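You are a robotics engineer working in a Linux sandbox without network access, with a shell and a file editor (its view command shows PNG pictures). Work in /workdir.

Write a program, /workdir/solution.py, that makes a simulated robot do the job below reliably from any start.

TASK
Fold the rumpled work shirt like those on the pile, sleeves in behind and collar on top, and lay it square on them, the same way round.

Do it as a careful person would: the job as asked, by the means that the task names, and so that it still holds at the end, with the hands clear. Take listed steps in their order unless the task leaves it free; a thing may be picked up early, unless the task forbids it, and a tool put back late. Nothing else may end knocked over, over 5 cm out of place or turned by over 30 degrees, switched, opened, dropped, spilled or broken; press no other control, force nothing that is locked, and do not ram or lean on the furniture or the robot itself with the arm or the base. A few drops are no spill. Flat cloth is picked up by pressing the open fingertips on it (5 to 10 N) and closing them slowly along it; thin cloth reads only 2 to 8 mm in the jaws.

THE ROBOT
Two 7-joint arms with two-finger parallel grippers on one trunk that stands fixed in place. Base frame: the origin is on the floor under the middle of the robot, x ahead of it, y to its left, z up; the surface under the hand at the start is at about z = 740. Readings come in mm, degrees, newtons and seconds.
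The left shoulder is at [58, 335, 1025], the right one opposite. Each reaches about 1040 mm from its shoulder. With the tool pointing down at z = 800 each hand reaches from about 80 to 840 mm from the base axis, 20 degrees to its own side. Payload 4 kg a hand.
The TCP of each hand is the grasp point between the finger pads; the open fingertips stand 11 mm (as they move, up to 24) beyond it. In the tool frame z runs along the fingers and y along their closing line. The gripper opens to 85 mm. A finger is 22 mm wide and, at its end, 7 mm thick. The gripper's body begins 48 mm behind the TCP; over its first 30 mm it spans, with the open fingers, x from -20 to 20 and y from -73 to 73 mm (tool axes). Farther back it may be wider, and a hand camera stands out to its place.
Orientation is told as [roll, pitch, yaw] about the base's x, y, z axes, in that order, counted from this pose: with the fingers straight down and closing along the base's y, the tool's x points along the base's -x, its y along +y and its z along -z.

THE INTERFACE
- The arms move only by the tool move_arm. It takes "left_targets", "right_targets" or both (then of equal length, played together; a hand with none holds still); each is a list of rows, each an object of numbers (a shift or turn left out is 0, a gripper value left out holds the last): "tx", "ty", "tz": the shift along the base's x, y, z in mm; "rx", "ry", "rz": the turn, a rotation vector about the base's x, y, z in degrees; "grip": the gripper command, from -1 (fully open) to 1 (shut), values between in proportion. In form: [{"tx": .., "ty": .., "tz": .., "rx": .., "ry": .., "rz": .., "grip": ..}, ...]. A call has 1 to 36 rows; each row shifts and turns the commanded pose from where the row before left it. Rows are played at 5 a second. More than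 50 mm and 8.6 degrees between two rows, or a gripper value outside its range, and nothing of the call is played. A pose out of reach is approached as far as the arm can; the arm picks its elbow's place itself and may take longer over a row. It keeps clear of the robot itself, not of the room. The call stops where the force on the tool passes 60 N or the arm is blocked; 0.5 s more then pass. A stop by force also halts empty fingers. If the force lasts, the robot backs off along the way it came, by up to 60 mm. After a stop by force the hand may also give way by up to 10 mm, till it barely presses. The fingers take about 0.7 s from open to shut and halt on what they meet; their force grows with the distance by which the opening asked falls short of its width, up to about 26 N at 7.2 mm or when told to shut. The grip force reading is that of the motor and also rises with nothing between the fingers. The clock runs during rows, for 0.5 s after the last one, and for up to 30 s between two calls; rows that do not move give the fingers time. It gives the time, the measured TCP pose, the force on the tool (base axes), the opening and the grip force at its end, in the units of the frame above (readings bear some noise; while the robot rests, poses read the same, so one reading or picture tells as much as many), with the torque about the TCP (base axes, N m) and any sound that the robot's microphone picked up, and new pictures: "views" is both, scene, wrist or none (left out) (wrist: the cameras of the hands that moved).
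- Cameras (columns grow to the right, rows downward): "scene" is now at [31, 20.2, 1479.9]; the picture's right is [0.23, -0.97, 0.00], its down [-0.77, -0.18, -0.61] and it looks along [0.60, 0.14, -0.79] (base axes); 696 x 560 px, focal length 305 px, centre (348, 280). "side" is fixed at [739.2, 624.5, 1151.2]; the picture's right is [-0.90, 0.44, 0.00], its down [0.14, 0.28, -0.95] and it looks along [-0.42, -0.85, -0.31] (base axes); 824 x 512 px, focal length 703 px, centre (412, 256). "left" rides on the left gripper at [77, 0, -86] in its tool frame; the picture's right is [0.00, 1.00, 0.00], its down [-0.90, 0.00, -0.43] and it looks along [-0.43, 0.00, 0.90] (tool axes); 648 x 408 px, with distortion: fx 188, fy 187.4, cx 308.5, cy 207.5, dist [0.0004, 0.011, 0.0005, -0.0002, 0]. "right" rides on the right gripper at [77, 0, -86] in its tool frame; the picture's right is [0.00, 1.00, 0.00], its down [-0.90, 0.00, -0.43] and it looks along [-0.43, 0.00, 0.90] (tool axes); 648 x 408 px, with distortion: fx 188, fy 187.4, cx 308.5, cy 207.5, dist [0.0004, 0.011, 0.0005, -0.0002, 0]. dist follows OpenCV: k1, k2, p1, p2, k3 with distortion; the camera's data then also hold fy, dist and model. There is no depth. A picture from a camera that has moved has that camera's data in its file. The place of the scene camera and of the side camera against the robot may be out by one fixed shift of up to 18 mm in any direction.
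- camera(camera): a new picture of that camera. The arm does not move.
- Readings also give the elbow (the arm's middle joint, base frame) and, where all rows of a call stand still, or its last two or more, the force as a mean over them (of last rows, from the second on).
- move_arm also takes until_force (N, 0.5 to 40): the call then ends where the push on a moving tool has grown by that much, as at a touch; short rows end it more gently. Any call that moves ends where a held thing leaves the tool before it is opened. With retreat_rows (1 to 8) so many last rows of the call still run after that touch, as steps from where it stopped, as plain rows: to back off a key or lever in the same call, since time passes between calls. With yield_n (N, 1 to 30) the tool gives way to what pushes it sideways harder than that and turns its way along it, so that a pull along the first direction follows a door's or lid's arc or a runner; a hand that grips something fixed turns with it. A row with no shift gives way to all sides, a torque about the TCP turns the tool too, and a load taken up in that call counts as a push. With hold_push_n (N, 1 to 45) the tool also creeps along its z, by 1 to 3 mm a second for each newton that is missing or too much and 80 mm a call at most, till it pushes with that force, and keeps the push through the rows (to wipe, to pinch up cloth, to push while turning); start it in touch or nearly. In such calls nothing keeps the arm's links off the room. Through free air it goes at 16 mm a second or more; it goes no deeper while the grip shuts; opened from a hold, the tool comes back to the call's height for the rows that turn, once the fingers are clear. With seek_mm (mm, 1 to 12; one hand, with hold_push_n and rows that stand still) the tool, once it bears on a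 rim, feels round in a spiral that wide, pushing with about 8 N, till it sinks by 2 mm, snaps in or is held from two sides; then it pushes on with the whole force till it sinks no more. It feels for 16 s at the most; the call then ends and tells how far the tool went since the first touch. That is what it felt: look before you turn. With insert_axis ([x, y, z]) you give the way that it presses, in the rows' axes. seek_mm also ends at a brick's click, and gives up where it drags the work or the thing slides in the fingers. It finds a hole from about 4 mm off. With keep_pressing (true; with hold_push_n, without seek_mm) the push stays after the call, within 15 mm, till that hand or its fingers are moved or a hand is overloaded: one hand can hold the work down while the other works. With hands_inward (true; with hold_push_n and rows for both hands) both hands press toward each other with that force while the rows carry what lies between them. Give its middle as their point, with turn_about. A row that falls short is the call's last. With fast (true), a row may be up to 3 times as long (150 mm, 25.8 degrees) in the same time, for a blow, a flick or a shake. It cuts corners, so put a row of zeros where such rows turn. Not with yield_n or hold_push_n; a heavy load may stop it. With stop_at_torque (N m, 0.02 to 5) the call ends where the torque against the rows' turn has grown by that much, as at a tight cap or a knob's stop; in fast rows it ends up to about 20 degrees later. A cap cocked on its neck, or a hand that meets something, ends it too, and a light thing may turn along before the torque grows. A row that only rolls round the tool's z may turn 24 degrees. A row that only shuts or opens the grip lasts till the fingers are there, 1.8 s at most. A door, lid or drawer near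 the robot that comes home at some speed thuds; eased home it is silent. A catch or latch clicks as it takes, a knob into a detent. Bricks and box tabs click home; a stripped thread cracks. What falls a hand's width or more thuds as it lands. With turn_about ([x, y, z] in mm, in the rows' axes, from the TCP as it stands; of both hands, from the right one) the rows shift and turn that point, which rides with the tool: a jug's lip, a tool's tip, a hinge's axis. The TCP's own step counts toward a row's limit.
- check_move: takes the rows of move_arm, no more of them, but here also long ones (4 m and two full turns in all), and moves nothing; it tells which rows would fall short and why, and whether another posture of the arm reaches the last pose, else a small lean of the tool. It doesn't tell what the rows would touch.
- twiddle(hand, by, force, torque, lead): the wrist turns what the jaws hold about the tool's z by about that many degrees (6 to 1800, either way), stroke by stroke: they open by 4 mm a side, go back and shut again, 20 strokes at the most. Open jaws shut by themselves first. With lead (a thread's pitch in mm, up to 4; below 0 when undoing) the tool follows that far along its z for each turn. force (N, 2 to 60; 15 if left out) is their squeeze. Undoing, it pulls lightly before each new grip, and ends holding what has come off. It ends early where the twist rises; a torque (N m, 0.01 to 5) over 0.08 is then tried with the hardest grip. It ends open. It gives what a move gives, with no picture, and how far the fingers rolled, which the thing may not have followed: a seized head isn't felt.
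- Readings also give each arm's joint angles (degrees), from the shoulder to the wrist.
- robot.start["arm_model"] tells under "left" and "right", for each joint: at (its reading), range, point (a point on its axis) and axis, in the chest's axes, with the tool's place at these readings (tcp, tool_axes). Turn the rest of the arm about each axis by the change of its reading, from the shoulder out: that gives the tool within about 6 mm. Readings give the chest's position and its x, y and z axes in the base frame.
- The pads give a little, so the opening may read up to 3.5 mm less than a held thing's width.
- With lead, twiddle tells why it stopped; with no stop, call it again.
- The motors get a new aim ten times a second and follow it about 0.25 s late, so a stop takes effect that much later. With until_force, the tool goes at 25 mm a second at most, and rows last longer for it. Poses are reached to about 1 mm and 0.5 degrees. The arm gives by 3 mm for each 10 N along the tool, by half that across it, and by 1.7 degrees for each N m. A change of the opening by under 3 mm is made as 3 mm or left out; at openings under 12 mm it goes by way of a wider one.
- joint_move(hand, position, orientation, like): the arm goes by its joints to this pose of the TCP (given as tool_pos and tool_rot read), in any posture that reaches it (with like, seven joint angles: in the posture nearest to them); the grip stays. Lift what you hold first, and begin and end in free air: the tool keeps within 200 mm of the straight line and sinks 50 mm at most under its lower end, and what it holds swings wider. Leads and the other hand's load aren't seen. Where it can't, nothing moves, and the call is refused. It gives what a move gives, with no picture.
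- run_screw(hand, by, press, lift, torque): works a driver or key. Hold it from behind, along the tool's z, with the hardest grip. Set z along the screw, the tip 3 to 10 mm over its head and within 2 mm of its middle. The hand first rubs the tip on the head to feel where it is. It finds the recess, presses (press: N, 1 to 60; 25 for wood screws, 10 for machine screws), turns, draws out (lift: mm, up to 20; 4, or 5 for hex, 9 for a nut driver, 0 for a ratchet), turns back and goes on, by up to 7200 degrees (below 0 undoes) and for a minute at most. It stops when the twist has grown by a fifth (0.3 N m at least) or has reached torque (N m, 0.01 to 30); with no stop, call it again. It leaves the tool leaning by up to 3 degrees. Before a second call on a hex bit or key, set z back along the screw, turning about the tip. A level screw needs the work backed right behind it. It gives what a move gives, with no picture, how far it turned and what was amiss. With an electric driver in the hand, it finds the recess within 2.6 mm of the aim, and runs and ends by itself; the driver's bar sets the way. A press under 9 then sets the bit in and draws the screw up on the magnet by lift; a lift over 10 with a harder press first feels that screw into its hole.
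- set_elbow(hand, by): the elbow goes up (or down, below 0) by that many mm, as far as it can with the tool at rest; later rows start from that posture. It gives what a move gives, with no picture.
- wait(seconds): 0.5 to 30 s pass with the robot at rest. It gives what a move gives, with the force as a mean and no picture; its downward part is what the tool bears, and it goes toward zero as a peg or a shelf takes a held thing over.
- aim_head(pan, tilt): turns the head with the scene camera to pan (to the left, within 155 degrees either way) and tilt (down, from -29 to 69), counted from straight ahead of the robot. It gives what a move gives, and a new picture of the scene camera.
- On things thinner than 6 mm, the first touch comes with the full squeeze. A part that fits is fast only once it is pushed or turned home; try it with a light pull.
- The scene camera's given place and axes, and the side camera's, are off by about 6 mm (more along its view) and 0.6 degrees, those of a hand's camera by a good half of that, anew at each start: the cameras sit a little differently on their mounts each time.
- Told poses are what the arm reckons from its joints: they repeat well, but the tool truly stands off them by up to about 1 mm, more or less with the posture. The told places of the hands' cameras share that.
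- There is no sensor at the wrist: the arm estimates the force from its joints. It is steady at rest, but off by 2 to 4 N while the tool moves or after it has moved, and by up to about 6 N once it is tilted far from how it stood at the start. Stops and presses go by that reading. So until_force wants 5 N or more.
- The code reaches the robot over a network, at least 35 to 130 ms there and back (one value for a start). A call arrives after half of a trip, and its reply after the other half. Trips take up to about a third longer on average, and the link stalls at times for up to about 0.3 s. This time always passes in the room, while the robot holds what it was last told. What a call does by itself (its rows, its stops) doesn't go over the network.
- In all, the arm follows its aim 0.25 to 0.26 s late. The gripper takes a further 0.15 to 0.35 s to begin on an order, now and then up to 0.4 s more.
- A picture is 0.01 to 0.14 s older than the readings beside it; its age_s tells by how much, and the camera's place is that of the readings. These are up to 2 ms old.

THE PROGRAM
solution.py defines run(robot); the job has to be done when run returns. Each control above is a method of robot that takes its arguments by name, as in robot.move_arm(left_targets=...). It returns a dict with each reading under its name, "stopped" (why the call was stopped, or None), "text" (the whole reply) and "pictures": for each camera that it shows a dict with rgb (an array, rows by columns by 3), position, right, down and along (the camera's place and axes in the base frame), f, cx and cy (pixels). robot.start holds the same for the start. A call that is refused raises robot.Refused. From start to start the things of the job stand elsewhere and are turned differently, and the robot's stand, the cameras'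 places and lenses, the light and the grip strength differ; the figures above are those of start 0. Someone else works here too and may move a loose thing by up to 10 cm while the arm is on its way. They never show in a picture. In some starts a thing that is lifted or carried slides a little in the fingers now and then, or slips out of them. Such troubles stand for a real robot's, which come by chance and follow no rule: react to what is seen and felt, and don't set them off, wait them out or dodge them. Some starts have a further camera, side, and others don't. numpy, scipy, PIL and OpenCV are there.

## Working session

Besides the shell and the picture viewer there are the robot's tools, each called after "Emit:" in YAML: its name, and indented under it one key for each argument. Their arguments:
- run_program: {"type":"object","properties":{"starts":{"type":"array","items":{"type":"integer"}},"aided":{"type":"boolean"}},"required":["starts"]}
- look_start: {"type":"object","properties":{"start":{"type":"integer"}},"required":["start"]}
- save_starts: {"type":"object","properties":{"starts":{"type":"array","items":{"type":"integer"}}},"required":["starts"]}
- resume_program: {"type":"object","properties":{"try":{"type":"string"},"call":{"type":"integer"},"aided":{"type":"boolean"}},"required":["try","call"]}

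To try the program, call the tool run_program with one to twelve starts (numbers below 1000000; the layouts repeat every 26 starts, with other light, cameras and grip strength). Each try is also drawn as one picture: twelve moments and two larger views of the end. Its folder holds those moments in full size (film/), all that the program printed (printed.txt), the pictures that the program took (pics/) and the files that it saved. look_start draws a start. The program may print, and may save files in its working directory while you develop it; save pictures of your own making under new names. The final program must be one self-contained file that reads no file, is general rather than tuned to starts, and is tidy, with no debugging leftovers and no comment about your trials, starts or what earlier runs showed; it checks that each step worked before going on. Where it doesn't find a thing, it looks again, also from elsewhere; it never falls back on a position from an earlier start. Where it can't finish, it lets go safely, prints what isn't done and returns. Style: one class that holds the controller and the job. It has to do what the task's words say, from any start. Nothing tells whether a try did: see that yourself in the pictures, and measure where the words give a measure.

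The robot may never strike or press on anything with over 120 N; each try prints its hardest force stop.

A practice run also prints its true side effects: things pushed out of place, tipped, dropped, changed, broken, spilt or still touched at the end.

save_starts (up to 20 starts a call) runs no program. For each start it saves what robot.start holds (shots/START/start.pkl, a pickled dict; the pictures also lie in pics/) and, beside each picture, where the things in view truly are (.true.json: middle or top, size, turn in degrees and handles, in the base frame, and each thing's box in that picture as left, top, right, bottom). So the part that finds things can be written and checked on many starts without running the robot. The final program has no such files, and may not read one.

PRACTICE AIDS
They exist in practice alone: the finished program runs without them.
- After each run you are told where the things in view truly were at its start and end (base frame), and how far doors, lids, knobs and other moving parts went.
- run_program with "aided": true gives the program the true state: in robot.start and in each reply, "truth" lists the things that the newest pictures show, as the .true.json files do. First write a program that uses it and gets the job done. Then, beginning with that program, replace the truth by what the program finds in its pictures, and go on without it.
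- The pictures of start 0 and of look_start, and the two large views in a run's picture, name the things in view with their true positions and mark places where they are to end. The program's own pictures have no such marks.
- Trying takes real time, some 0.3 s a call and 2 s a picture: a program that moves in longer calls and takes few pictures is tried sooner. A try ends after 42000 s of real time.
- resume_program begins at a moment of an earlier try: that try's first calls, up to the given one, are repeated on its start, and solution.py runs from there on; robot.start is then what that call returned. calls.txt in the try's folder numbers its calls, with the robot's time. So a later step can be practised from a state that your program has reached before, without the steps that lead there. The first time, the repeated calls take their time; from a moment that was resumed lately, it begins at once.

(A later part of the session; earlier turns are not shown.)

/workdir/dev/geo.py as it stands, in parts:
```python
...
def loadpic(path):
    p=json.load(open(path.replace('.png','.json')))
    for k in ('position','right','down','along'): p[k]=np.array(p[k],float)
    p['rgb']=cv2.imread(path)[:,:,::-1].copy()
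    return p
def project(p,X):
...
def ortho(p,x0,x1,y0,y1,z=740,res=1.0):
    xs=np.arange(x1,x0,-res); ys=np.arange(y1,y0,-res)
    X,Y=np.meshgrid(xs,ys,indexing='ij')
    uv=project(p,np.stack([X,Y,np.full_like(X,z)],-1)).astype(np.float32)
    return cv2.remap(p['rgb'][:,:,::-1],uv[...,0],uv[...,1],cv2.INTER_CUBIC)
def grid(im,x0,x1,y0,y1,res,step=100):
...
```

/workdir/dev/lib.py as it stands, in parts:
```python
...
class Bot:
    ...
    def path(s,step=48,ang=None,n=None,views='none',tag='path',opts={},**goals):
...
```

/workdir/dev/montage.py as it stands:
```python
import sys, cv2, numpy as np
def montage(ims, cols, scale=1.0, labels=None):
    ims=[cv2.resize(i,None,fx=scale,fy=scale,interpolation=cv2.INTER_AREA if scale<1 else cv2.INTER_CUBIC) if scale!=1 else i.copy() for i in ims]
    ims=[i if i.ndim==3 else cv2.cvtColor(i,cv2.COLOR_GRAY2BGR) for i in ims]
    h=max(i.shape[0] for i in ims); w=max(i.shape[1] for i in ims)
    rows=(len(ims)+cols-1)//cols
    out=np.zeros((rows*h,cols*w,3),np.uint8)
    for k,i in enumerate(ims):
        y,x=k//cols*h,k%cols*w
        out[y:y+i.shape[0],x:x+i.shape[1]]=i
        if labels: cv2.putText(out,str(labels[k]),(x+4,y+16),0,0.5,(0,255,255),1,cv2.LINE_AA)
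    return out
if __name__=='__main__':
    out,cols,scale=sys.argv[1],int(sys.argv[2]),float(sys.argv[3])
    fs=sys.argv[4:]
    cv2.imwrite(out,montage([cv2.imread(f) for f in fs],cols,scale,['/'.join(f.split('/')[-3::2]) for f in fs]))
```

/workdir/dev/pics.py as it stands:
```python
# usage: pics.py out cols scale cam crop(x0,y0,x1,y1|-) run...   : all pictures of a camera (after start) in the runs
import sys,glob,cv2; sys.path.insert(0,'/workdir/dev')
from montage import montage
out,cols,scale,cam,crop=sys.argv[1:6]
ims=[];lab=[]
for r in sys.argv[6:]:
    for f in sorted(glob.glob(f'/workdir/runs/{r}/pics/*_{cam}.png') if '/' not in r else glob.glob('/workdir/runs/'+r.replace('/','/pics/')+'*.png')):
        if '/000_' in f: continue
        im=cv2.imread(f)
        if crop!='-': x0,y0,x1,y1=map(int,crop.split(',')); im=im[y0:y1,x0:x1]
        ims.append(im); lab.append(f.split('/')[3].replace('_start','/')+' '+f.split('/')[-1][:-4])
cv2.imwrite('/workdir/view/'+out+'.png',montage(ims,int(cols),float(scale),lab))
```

Emit:
run_program:
  starts: [0,7,13,15,17,11]
  aided: true

```text
start 0: the program ran to its end; ended at 81 s after 24 calls; force stops 0; side effects: none; picture: runs/006_start0/film.png
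truly, at the start (base frame, mm): rumpled work shirt middle [594.0, 103.0, 785.0], its own corners (two of the hem, then the upper outer ends) [[593.0, 115.0, 795.0], [513.0, 74.0, 741.0], [569.0, 113.0, 741.0], [622.0, -19.0, 741.0]], the middle of its top edge [598.0, 65.0, 744.0], 13% lying open; boxed cell middle [568.0, 505.0, 750.0], turned 5.0 degrees
truly, at the end (base frame, mm): rumpled work shirt middle [453.0, 142.0, 746.0], its own corners (two of the hem, then the upper outer ends) [[705.0, 27.0, 742.0], [621.0, 374.0, 742.0], [505.0, 390.0, 754.0], [300.0, -182.0, 681.0]], the middle of its top edge [496.0, 61.0, 748.0], 56% lying open
truly, parts that move: brown accessory box lid flap turns from 90 (shut) to 0 (open) degrees: 0 at the start, 0 to 0 on the way, 0 at the end; brown accessory box right lid wing turns from 90 (shut) to 0 (open) degrees: 0 at the start, 0 to 0 on the way, 0 at the end; brown accessory box lid turns from 90 (shut) to 0 (open) degrees: 0 at the start, 0 to 0 on the way, 0 at the end

start 7: the program ran to its end; ended at 87 s after 24 calls; force stops 0; side effects: none; picture: runs/006_start7/film.png
truly, at the start (base frame, mm): rumpled work shirt middle [497.0, 107.0, 785.0], its own corners (two of the hem, then the upper outer ends) [[494.0, 119.0, 795.0], [419.0, 68.0, 741.0], [471.0, 113.0, 741.0], [539.0, -11.0, 741.0]], the middle of its top edge [505.0, 70.0, 744.0], 13% lying open; boxed cell middle [468.0, 555.0, 750.0], turned 5.0 degrees
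truly, at the end (base frame, mm): rumpled work shirt middle [596.0, 36.0, 748.0], its own corners (two of the hem, then the upper outer ends) [[279.0, -227.0, 754.0], [252.0, 253.0, 744.0], [774.0, 366.0, 754.0], [775.0, -249.0, 770.0]], the middle of its top edge [724.0, 67.0, 742.0], 76% lying open
truly, parts that move: brown accessory box lid flap turns from 90 (shut) to 0 (open) degrees: 0 at the start, 0 to 0 on the way, 0 at the end

start 13: the program ran to its end; ended at 79 s after 24 calls; force stops 0; side effects: none; picture: runs/006_start13/film.png
truly, at the start (base frame, mm): rumpled work shirt middle [421.0, 50.0, 785.0], its own corners (two of the hem, then the upper outer ends) [[415.0, 61.0, 795.0], [357.0, -8.0, 741.0], [394.0, 49.0, 741.0], [494.0, -52.0, 741.0]], the middle of its top edge [439.0, 16.0, 744.0], 13% lying open; boxed cell middle [468.0, 505.0, 750.0], turned 5.0 degrees; brown accessory box lid flap middle [433.0, 628.0, 741.0], turned to 0.0 degrees (shut 90.0, open 0.0)
truly, at the end (base frame, mm): rumpled work shirt middle [550.0, -177.0, 759.0], its own corners (two of the hem, then the upper outer ends) [[462.0, -175.0, 806.0], [862.0, -255.0, 742.0], [530.0, -154.0, 742.0], [471.0, -165.0, 741.0]], the middle of its top edge [341.0, -137.0, 746.0], 33% lying open
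truly, parts that move: brown accessory box lid flap turns from 90 (shut) to 0 (open) degrees: 0 at the start, 0 to 0 on the way, 0 at the end

start 15: the program ran to its end; ended at 75 s after 24 calls; force stops 0; side effects: none; picture: runs/006_start15/film.png
truly, at the start (base frame, mm): rumpled work shirt middle [458.0, 57.0, 785.0], its own corners (two of the hem, then the upper outer ends) [[456.0, 69.0, 795.0], [379.0, 22.0, 741.0], [433.0, 65.0, 741.0], [496.0, -62.0, 741.0]], the middle of its top edge [465.0, 20.0, 744.0], 13% lying open; boxed cell middle [518.0, 455.0, 750.0], turned 5.0 degrees
truly, at the end (base frame, mm): rumpled work shirt middle [666.0, 105.0, 748.0], its own corners (two of the hem, then the upper outer ends) [[424.0, -194.0, 753.0], [874.0, -152.0, 768.0], [950.0, 286.0, 761.0], [343.0, 159.0, 741.0]], the middle of its top edge [629.0, 306.0, 743.0], 76% lying open
truly, parts that move: brown accessory box lid flap turns from 90 (shut) to 0 (open) degrees: 0 at the start, 0 to 0 on the way, 0 at the end; brown accessory box left lid wing turns from 90 (shut) to 0 (open) degrees: 0 at the start, 0 to 0 on the way, 0 at the end; brown accessory box lid turns from 90 (shut) to 0 (open) degrees: 0 at the start, 0 to 0 on the way, 0 at the end

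start 17: the program ran to its end; ended at 61 s after 18 calls; force stops 0; side effects: none; picture: runs/006_start17/film.png
truly, at the start (base frame, mm): rumpled work shirt middle [446.0, 131.0, 785.0], its own corners (two of the hem, then the upper outer ends) [[443.0, 143.0, 795.0], [368.0, 93.0, 741.0], [420.0, 137.0, 741.0], [488.0, 13.0, 741.0]], the middle of its top edge [454.0, 94.0, 744.0], 13% lying open
truly, at the end (base frame, mm): rumpled work shirt middle [319.0, -137.0, 775.0], its own corners (two of the hem, then the upper outer ends) [[249.0, -208.0, 747.0], [282.0, 90.0, 754.0], [313.0, -25.0, 741.0], [317.0, -275.0, 746.0]], the middle of its top edge [335.0, -210.0, 746.0], 16% lying open

start 11: the program ran to its end; ended at 60 s after 18 calls; force stops 0; side effects: none; picture: runs/006_start11/film.png
truly, at the start (base frame, mm): rumpled work shirt middle [477.0, 70.0, 785.0], its own corners (two of the hem, then the upper outer ends) [[478.0, 82.0, 795.0], [392.0, 54.0, 741.0], [454.0, 83.0, 741.0], [486.0, -55.0, 741.0]], the middle of its top edge [475.0, 32.0, 744.0], 13% lying open; boxed cell middle [468.0, 455.0, 750.0], turned 5.0 degrees; folded work shirt middle [457.0, -483.0, 769.0], turned -80.0 degrees; brown accessory box lid flap middle [433.0, 578.0, 741.0], turned to 0.0 degrees (shut 90.0, open 0.0)
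truly, at the end (base frame, mm): rumpled work shirt middle [654.0, 228.0, 763.0], its own corners (two of the hem, then the upper outer ends) [[503.0, 315.0, 768.0], [556.0, 364.0, 742.0], [668.0, 201.0, 741.0], [661.0, 138.0, 750.0]], the middle of its top edge [816.0, 130.0, 744.0], 31% lying open
truly, parts that move: brown accessory box lid flap turns from 90 (shut) to 0 (open) degrees: 0 at the start, 0 to 0 on the way, 0 at the end; brown accessory box right lid wing turns from 90 (shut) to 0 (open) degrees: 0 at the start, 0 to 0 on the way, 0 at the end; brown accessory box lid turns from 90 (shut) to 0 (open) degrees: 0 at the start, 0 to 0 on the way, 0 at the end; brown accessory box left lid wing turns from 90 (shut) to 0 (open) degrees: 0 at the start, 0 to 0 on the way, 0 at the end
```

```bash
cd /workdir; tail -n +7 runs/006_start0/log.txt | cut -c1-200; python3 dev/pics.py a 6 0.75 scene 140,100,560,460 006_start{0,7,13,15,17,11}
```

```text
#5 [21.9|30s] over(5) L[468, 400, 1222] w85.1 F[-1, -1, 0] R[685, 99, 879] w50.4 F[-1, 0, 1] 
#6 [27.0|252s] pinch(8) L[468, 400, 1222] w85.1 F[0, -1, 0] R[686, 101, 826] w2.9 F[-1, -2, 1] 
#7 [29.4|335s] lift(8) L[468, 400, 1222] w85.1 F[0, -1, 0] R[595, 313, 1404] w2.9 F[0, -2, -1] 
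#8 [34.0|463s] line(20) L[468, 400, 1222] w85.1 F[1, -2, 0] R[611, -250, 783] w2.9 F[-1, 2, 1] 
#9 [36.1|517s] release(4) L[468, 400, 1222] w85.1 F[0, -1, 0] R[610, -250, 901] w40.1 F[-1, -1, 1] 
#10 [38.2|527s] park(5) L[469, 390, 1221] w85.1 F[0, 0, 0] R[468, -270, 1222] w84.7 F[0, -2, 0] 
     T [[567, 17, 742], [707, 275, 742], [644, 192, 741], [590, -201, 741]] neck [587, 8, 741] 0.24 802.0
#11 [39.9|529s] over(5) L[703, 263, 876] w40.9 F[1, -2, 2] R[579, 15, 876] w40.1 F[0, -1, 3] 
#12 [47.5|808s] pinch(8) L[704, 263, 822] w2.9 F[0, -2, -1] R[579, 13, 822] w1.5 F[-1, -2, 0] 
#13 [50.2|920s] hang(9) L[876, 243, 1341] w4.0 F[3, -20, -1] R[876, -126, 1334] w1.5 F[0, 18, 0] 
     T [[838, -15, 1145], [901, 254, 1326], [1040, 89, 890], [1001, -120, 858]] neck [1001, -38, 835] 0.18 1359.0
#14 [51.8|977s] lay(20) L[817, 290, 1244] w2.9 F[1, -1, 0] R[818, -172, 1249] w0.0 F[0, 0, 2] stopped in row 4 (right hand): the held thing left the tool; the commanded pose is now the measured one
#15 [54.0|1050s] release(4) L[814, 292, 1358] w39.5 F[2, -1, 1] R[815, -173, 1363] w40.1 F[0, 1, 2] 
#16 [56.9|1070s] park(6) L[468, 389, 1223] w85.1 F[1, 0, 0] R[469, -270, 1223] w85.1 F[0, -2, 0] 
     T [[835, 389, 747], [861, 371, 762], [947, 249, 745], [925, -1, 751]] neck [898, 53, 742] 0.19 856.0
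#17 [59.8|1077s] over(6) L[923, 246, 870] w40.1 F[1, 0, 1] R[906, 4, 867] w39.5 F[1, -2, 2] 
#18 [64.3|1254s] pinch(8) L[924, 245, 820] w2.1 F[1, -1, -1] R[908, 5, 817] w2.5 F[2, -1, 2] 
#19 [66.6|1330s] hang(8) L[861, 360, 1312] w2.1 F[1, -4, -2] R[860, -246, 1310] w2.5 F[-1, 3, 0] 
     T [[802, 33, 856], [813, 393, 948], [862, 388, 1126], [880, -244, 1299]] neck [870, 73, 1125] 0.15 1310.0
#20 [71.4|1479s] lay(20) L[354, 368, 776] w2.1 F[2, -5, 2] R[353, -246, 776] w2.5 F[0, 4, 1] 
#21 [73.9|1559s] release(4) L[351, 369, 894] w40.1 F[2, 0, 1] R[351, -246, 895] w40.5 F[0, -1, 0] 
#22 [75.9|1591s] park(4) L[468, 391, 1222] w85.1 F[1, -2, 1] R[468, -271, 1222] w85.1 F[0, -1, 0] 
     T [[705, 27, 742], [621, 374, 742], [505, 390, 754], [300, -182, 681]] neck [496, 61, 748] 0.56 780.0
#23 [78.6|1596s] wait L[468, 390, 1222] w85.1 F[1, -2, 1] R[469, -271, 1222] w85.1 F[0, -1, 1] 
#24 [81.2|1601s] wait L[468, 390, 1222] w85.1 F[0, -2, 1] R[469, -271, 1222] w85.1 F[0, -1, 1] 
```

View /workdir/view/a.png

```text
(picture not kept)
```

```bash
cd /workdir
python3 - <<'EOF'
import sys,glob; sys.path.insert(0,'dev')
from geo import *
from montage import montage
ims=[]
for s,n,c in [(7,30,'scene'),(15,29,'scene'),(7,14,'scene'),(15,14,'scene')]:
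    p=loadpic(f'runs/006_start{s}/pics/{n:03d}_{c}.png')
    ims.append(grid(cv2.convertScaleAbs(ortho(p,180,1020,-420,500,res=1.0,z=745),alpha=1.6),180,1020,-420,500,1.0))
cv2.imwrite('view/a.png',montage(ims,2))
EOF
for s in 7 15 17 11; do echo; grep -e hang -e lay -e pinch -e ' T ' runs/006_start$s/log.txt | tail -n +3| cut -c1-190; done
```

```text
     T [[458, -5, 742], [589, 316, 742], [580, 201, 741], [489, -211, 741]] neck [508, 8, 743] 0.26 796.0
#12 [46.0|806s] pinch(8) L[587, 304, 823] w2.4 F[0, 1, 0] R[468, -3, 822] w3.6 F[1, 0, 4] 
#13 [48.4|1011s] hang(9) L[228, 267, 1349] w2.8 F[-1, -4, 0] R[232, -150, 1351] w3.6 F[2, 7, 2] 
     T [[205, -132, 1171], [240, 264, 1333], [159, -58, 1057], [187, -220, 969]] neck [191, -95, 1174] 0.15 1349.0
#14 [52.8|1160s] lay(19) L[799, 262, 778] w2.8 F[1, -4, 1] R[797, -142, 779] w3.6 F[-1, 6, 4] 
     T [[643, -132, 809], [791, 256, 748], [513, -68, 753], [459, -240, 747]] neck [638, -95, 801] 0.33 815.0
#18 [69.1|1557s] pinch(8) L[524, -70, 822] w4.0 F[1, 0, 1] R[469, -234, 824] w3.6 F[2, 0, 4] 
#19 [72.4|1661s] hang(10) L[243, 364, 1321] w4.0 F[-1, 0, 0] R[243, -248, 1319] w3.6 F[1, 0, 3] 
     T [[375, -177, 795], [253, 253, 751], [251, 364, 1301], [247, -243, 1303]] neck [310, 61, 1191] 0.17 1316.0
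#20 [77.4|1805s] lay(18) L[778, 365, 776] w4.0 F[0, 0, -1] R[777, -245, 775] w3.6 F[2, 2, 4] 
     T [[279, -227, 754], [252, 253, 744], [774, 366, 754], [775, -249, 770]] neck [724, 67, 742] 0.76 785.0

     T [[545, 57, 756], [674, 293, 742], [562, 228, 741], [565, -217, 741]] neck [543, 26, 742] 0.27 796.0
#12 [40.5|562s] pinch(8) L[669, 282, 823] w2.8 F[-1, -3, 2] R[550, 46, 824] w3.2 F[0, 0, -1] 
#13 [43.4|630s] hang(9) L[270, 218, 1352] w2.8 F[-1, -19, 0] R[276, -132, 1348] w3.2 F[-1, 19, -2] stopped in row 9 (left hand): the arm was blocked; the commanded pose is now the measured o
     T [[276, -123, 1113], [281, 212, 1331], [351, 110, 864], [356, -207, 837]] neck [307, -129, 826] 0.16 1346.0
#14 [44.9|661s] lay(20) L[321, 209, 1283] w2.8 F[-2, -18, 2] R[331, -135, 1274] w3.2 F[0, 17, -1] stopped in row 5 (left hand): the arm was blocked; the commanded pose is now the measured on
     T [[237, -133, 555], [477, -94, 742], [375, 82, 741], [293, -176, 741]] neck [343, -146, 741] 0.18 828.0
#18 [55.7|1052s] pinch(8) L[373, 70, 823] w4.4 F[-1, 0, 0] R[466, -97, 824] w2.8 F[0, -1, 0] 
#19 [58.2|1142s] hang(9) L[285, 300, 1427] w4.4 F[-3, -5, -1] R[292, -183, 1342] w2.8 F[-2, 6, 0] 
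     T [[293, -190, 886], [301, -177, 1317], [301, 298, 1406], [361, 187, 776]] neck [311, 318, 1072] 0.1 1435.0
#20 [63.3|1303s] lay(22) L[930, 298, 775] w4.4 F[-4, -6, 1] R[845, -176, 776] w2.8 F[1, 3, 0] 
     T [[424, -194, 753], [874, -152, 768], [950, 286, 761], [343, 159, 741]] neck [629, 306, 743] 0.76 781.0

     T [[485, 34, 741], [588, 314, 742], [563, 228, 741], [511, -216, 741]] neck [502, 8, 745] 0.25 804.0
#12 [46.7|977s] pinch(8) L[493, 24, 824] w3.3 F[2, -4, -1] R[511, -204, 824] w4.0 F[-1, 2, -1] 
#13 [48.5|1064s] hang(9) L[356, 140, 1107] w3.3 F[-1, -14, 4] R[351, -126, 1151] w4.3 F[0, 15, -2] stopped in row 7 (right hand): the arm was blocked; the commanded pose is now the measured 
     T [[300, 80, 900], [367, 214, 791], [397, 28, 741], [372, -195, 918]] neck [329, -139, 793] 0.15 1144.0
#14 [50.0|1116s] lay(27) L[298, 139, 1193] w3.3 F[2, -16, 5] R[311, -129, 1245] w4.3 F[-4, 17, -4] stopped in row 5 (left hand): the arm was blocked; the commanded pose is now the measured o
     T [[249, -208, 747], [282, 90, 754], [313, -25, 741], [317, -275, 746]] neck [335, -210, 746] 0.16 854.0

     T [[444, 99, 760], [499, 296, 743], [560, 168, 741], [500, -224, 741]] neck [519, 11, 742] 0.25 807.0
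#12 [41.6|740s] pinch(8) L[450, 89, 824] w6.7 F[1, -2, -2] R[500, -211, 822] w5.5 F[-3, 2, -2] 
#13 [45.0|931s] hang(10) L[780, 267, 1253] w2.0 F[0, 0, -4] R[786, -190, 1325] w0.0 F[-4, 0, -4] stopped in row 9 (right hand): the held thing left the tool; the commanded pose is now the me
     T [[815, 275, 1013], [788, 297, 971], [641, 166, 743], [671, 129, 775]] neck [816, 75, 744] 0.15 1246.0
#14 [50.5|1128s] lay(22) L[312, 300, 774] w2.0 F[0, 1, 0] R[224, -177, 774] w0.0 F[-4, -1, 0] 
     T [[503, 315, 768], [556, 364, 742], [668, 201, 741], [661, 138, 750]] neck [816, 130, 744] 0.31 817.0
```

View /workdir/view/a.png

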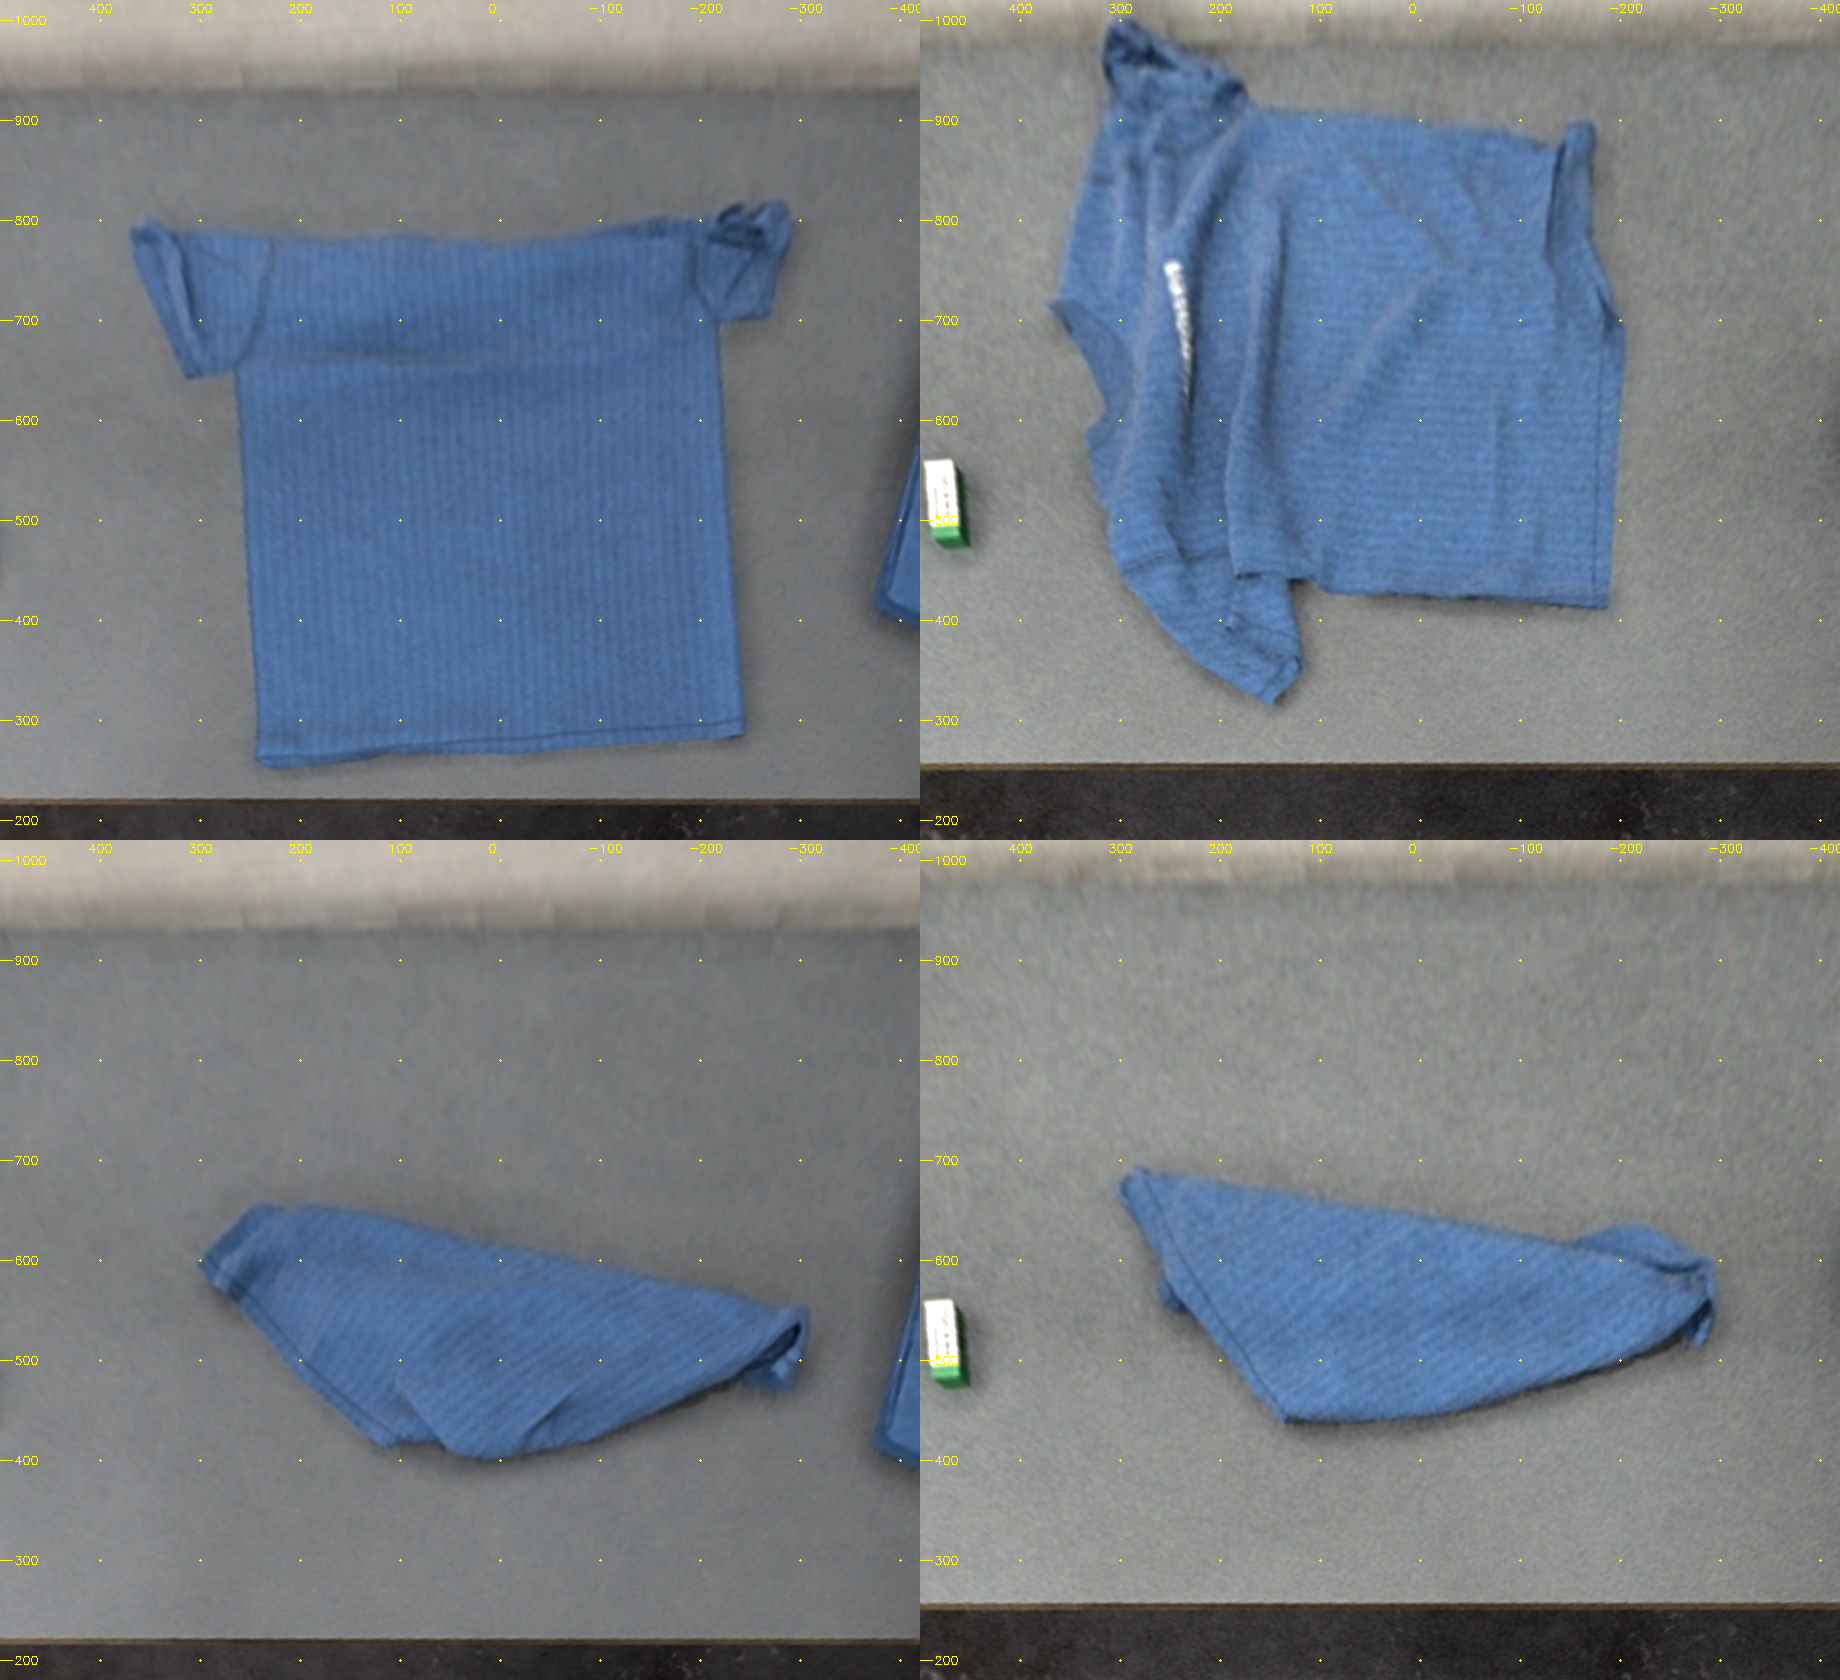

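```bash
cd /workdir
cat > dev/vis.py <<'EOF'
import numpy as np, cv2
from geo import project
X0,X1,Y0,Y1,RES=100,1120,-1000,1000,2.0
XS=np.arange(X1,X0,-RES); YS=np.arange(Y1,Y0,-RES); GX,GY=np.meshgrid(XS,YS,indexing='ij')
def to_px(p): p=np.asarray(p,float); return np.stack([(Y1-p[...,1])/RES,(X1-p[...,0])/RES],-1)
def to_xy(c): c=np.asarray(c,float); return np.stack([X1-c[...,1]*RES,Y1-c[...,0]*RES],-1)
def blueness(rgb):
    f=cv2.GaussianBlur(rgb.astype(np.float32),(0,0),0.7)+6
    b=np.log(f[...,2]/f[...,0])
    lit=f.mean(-1)>45
    return b-np.percentile(b[lit],45)
def mosaic(pics,z=744):
    S=np.zeros(GX.shape,np.float32); W=S.copy(); C=np.zeros(GX.shape+(3,),np.float32)
    for p in pics:
        X=np.stack([GX,GY,np.full_like(GX,z)],-1); uv=project(p,X).astype(np.float32)
        h,w=p['rgb'].shape[:2]; d=X-p['position']; r2=(d*d).sum(-1)
        front=(d@p['along'])/np.sqrt(r2)>0.45
        lim=232 if 'dist' in p else h
        m=np.clip(np.minimum(np.minimum(uv[...,0],w-1-uv[...,0]),np.minimum(uv[...,1],lim-uv[...,1]))/15,0,1)*front
        wt=(m*(2e5/r2)**4).astype(np.float32)
        S+=wt*cv2.remap(blueness(p['rgb']),uv[...,0],uv[...,1],cv2.INTER_LINEAR); W+=wt
        C+=wt[...,None]*cv2.remap(p['rgb'],uv[...,0],uv[...,1],cv2.INTER_CUBIC)
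    W+=1e-12
    return S/W,(C/W[...,None]).astype(np.uint8)
def outline(S,near,thr=0.33):
    m=cv2.morphologyEx((S>thr).astype(np.uint8),cv2.MORPH_OPEN,np.ones((3,3),np.uint8))
    cs=[c for c in cv2.findContours(m,cv2.RETR_EXTERNAL,cv2.CHAIN_APPROX_NONE)[0] if cv2.contourArea(c)*RES**2>8000]
    q=tuple(map(float,to_px(near)))
    c=max(cs,key=lambda c:cv2.pointPolygonTest(c,q,True))
    return to_xy(c[:,0])
EOF
python3 - <<'EOF'
import sys,glob,time; sys.path.insert(0,'dev')
from geo import *; from vis import *
from montage import montage
ims=[]
for s,n in [(7,30),(15,29),(0,29),(17,14),(11,14),(13,29)]:
    t=time.time()
    S,C=mosaic([loadpic(f'runs/006_start{s}/pics/{n:03d}_{c}.png') for c in('left','right')]); print(time.time()-t)
    o=outline(S,[550,50]); C=np.ascontiguousarray(C[:,:,::-1]); cv2.polylines(C,[to_px(o).astype(np.int32)],True,(0,0,255),1)
    ims+= [C[:,180:880],np.clip(S*200+60,0,255).astype(np.uint8)[:,180:880]]
cv2.imwrite('view/a.png',montage(ims,4,0.68))
EOF
```

```text
0.20188689231872559
0.18003559112548828
0.1467146873474121
0.14749455451965332
0.12848472595214844
0.14037632942199707
```

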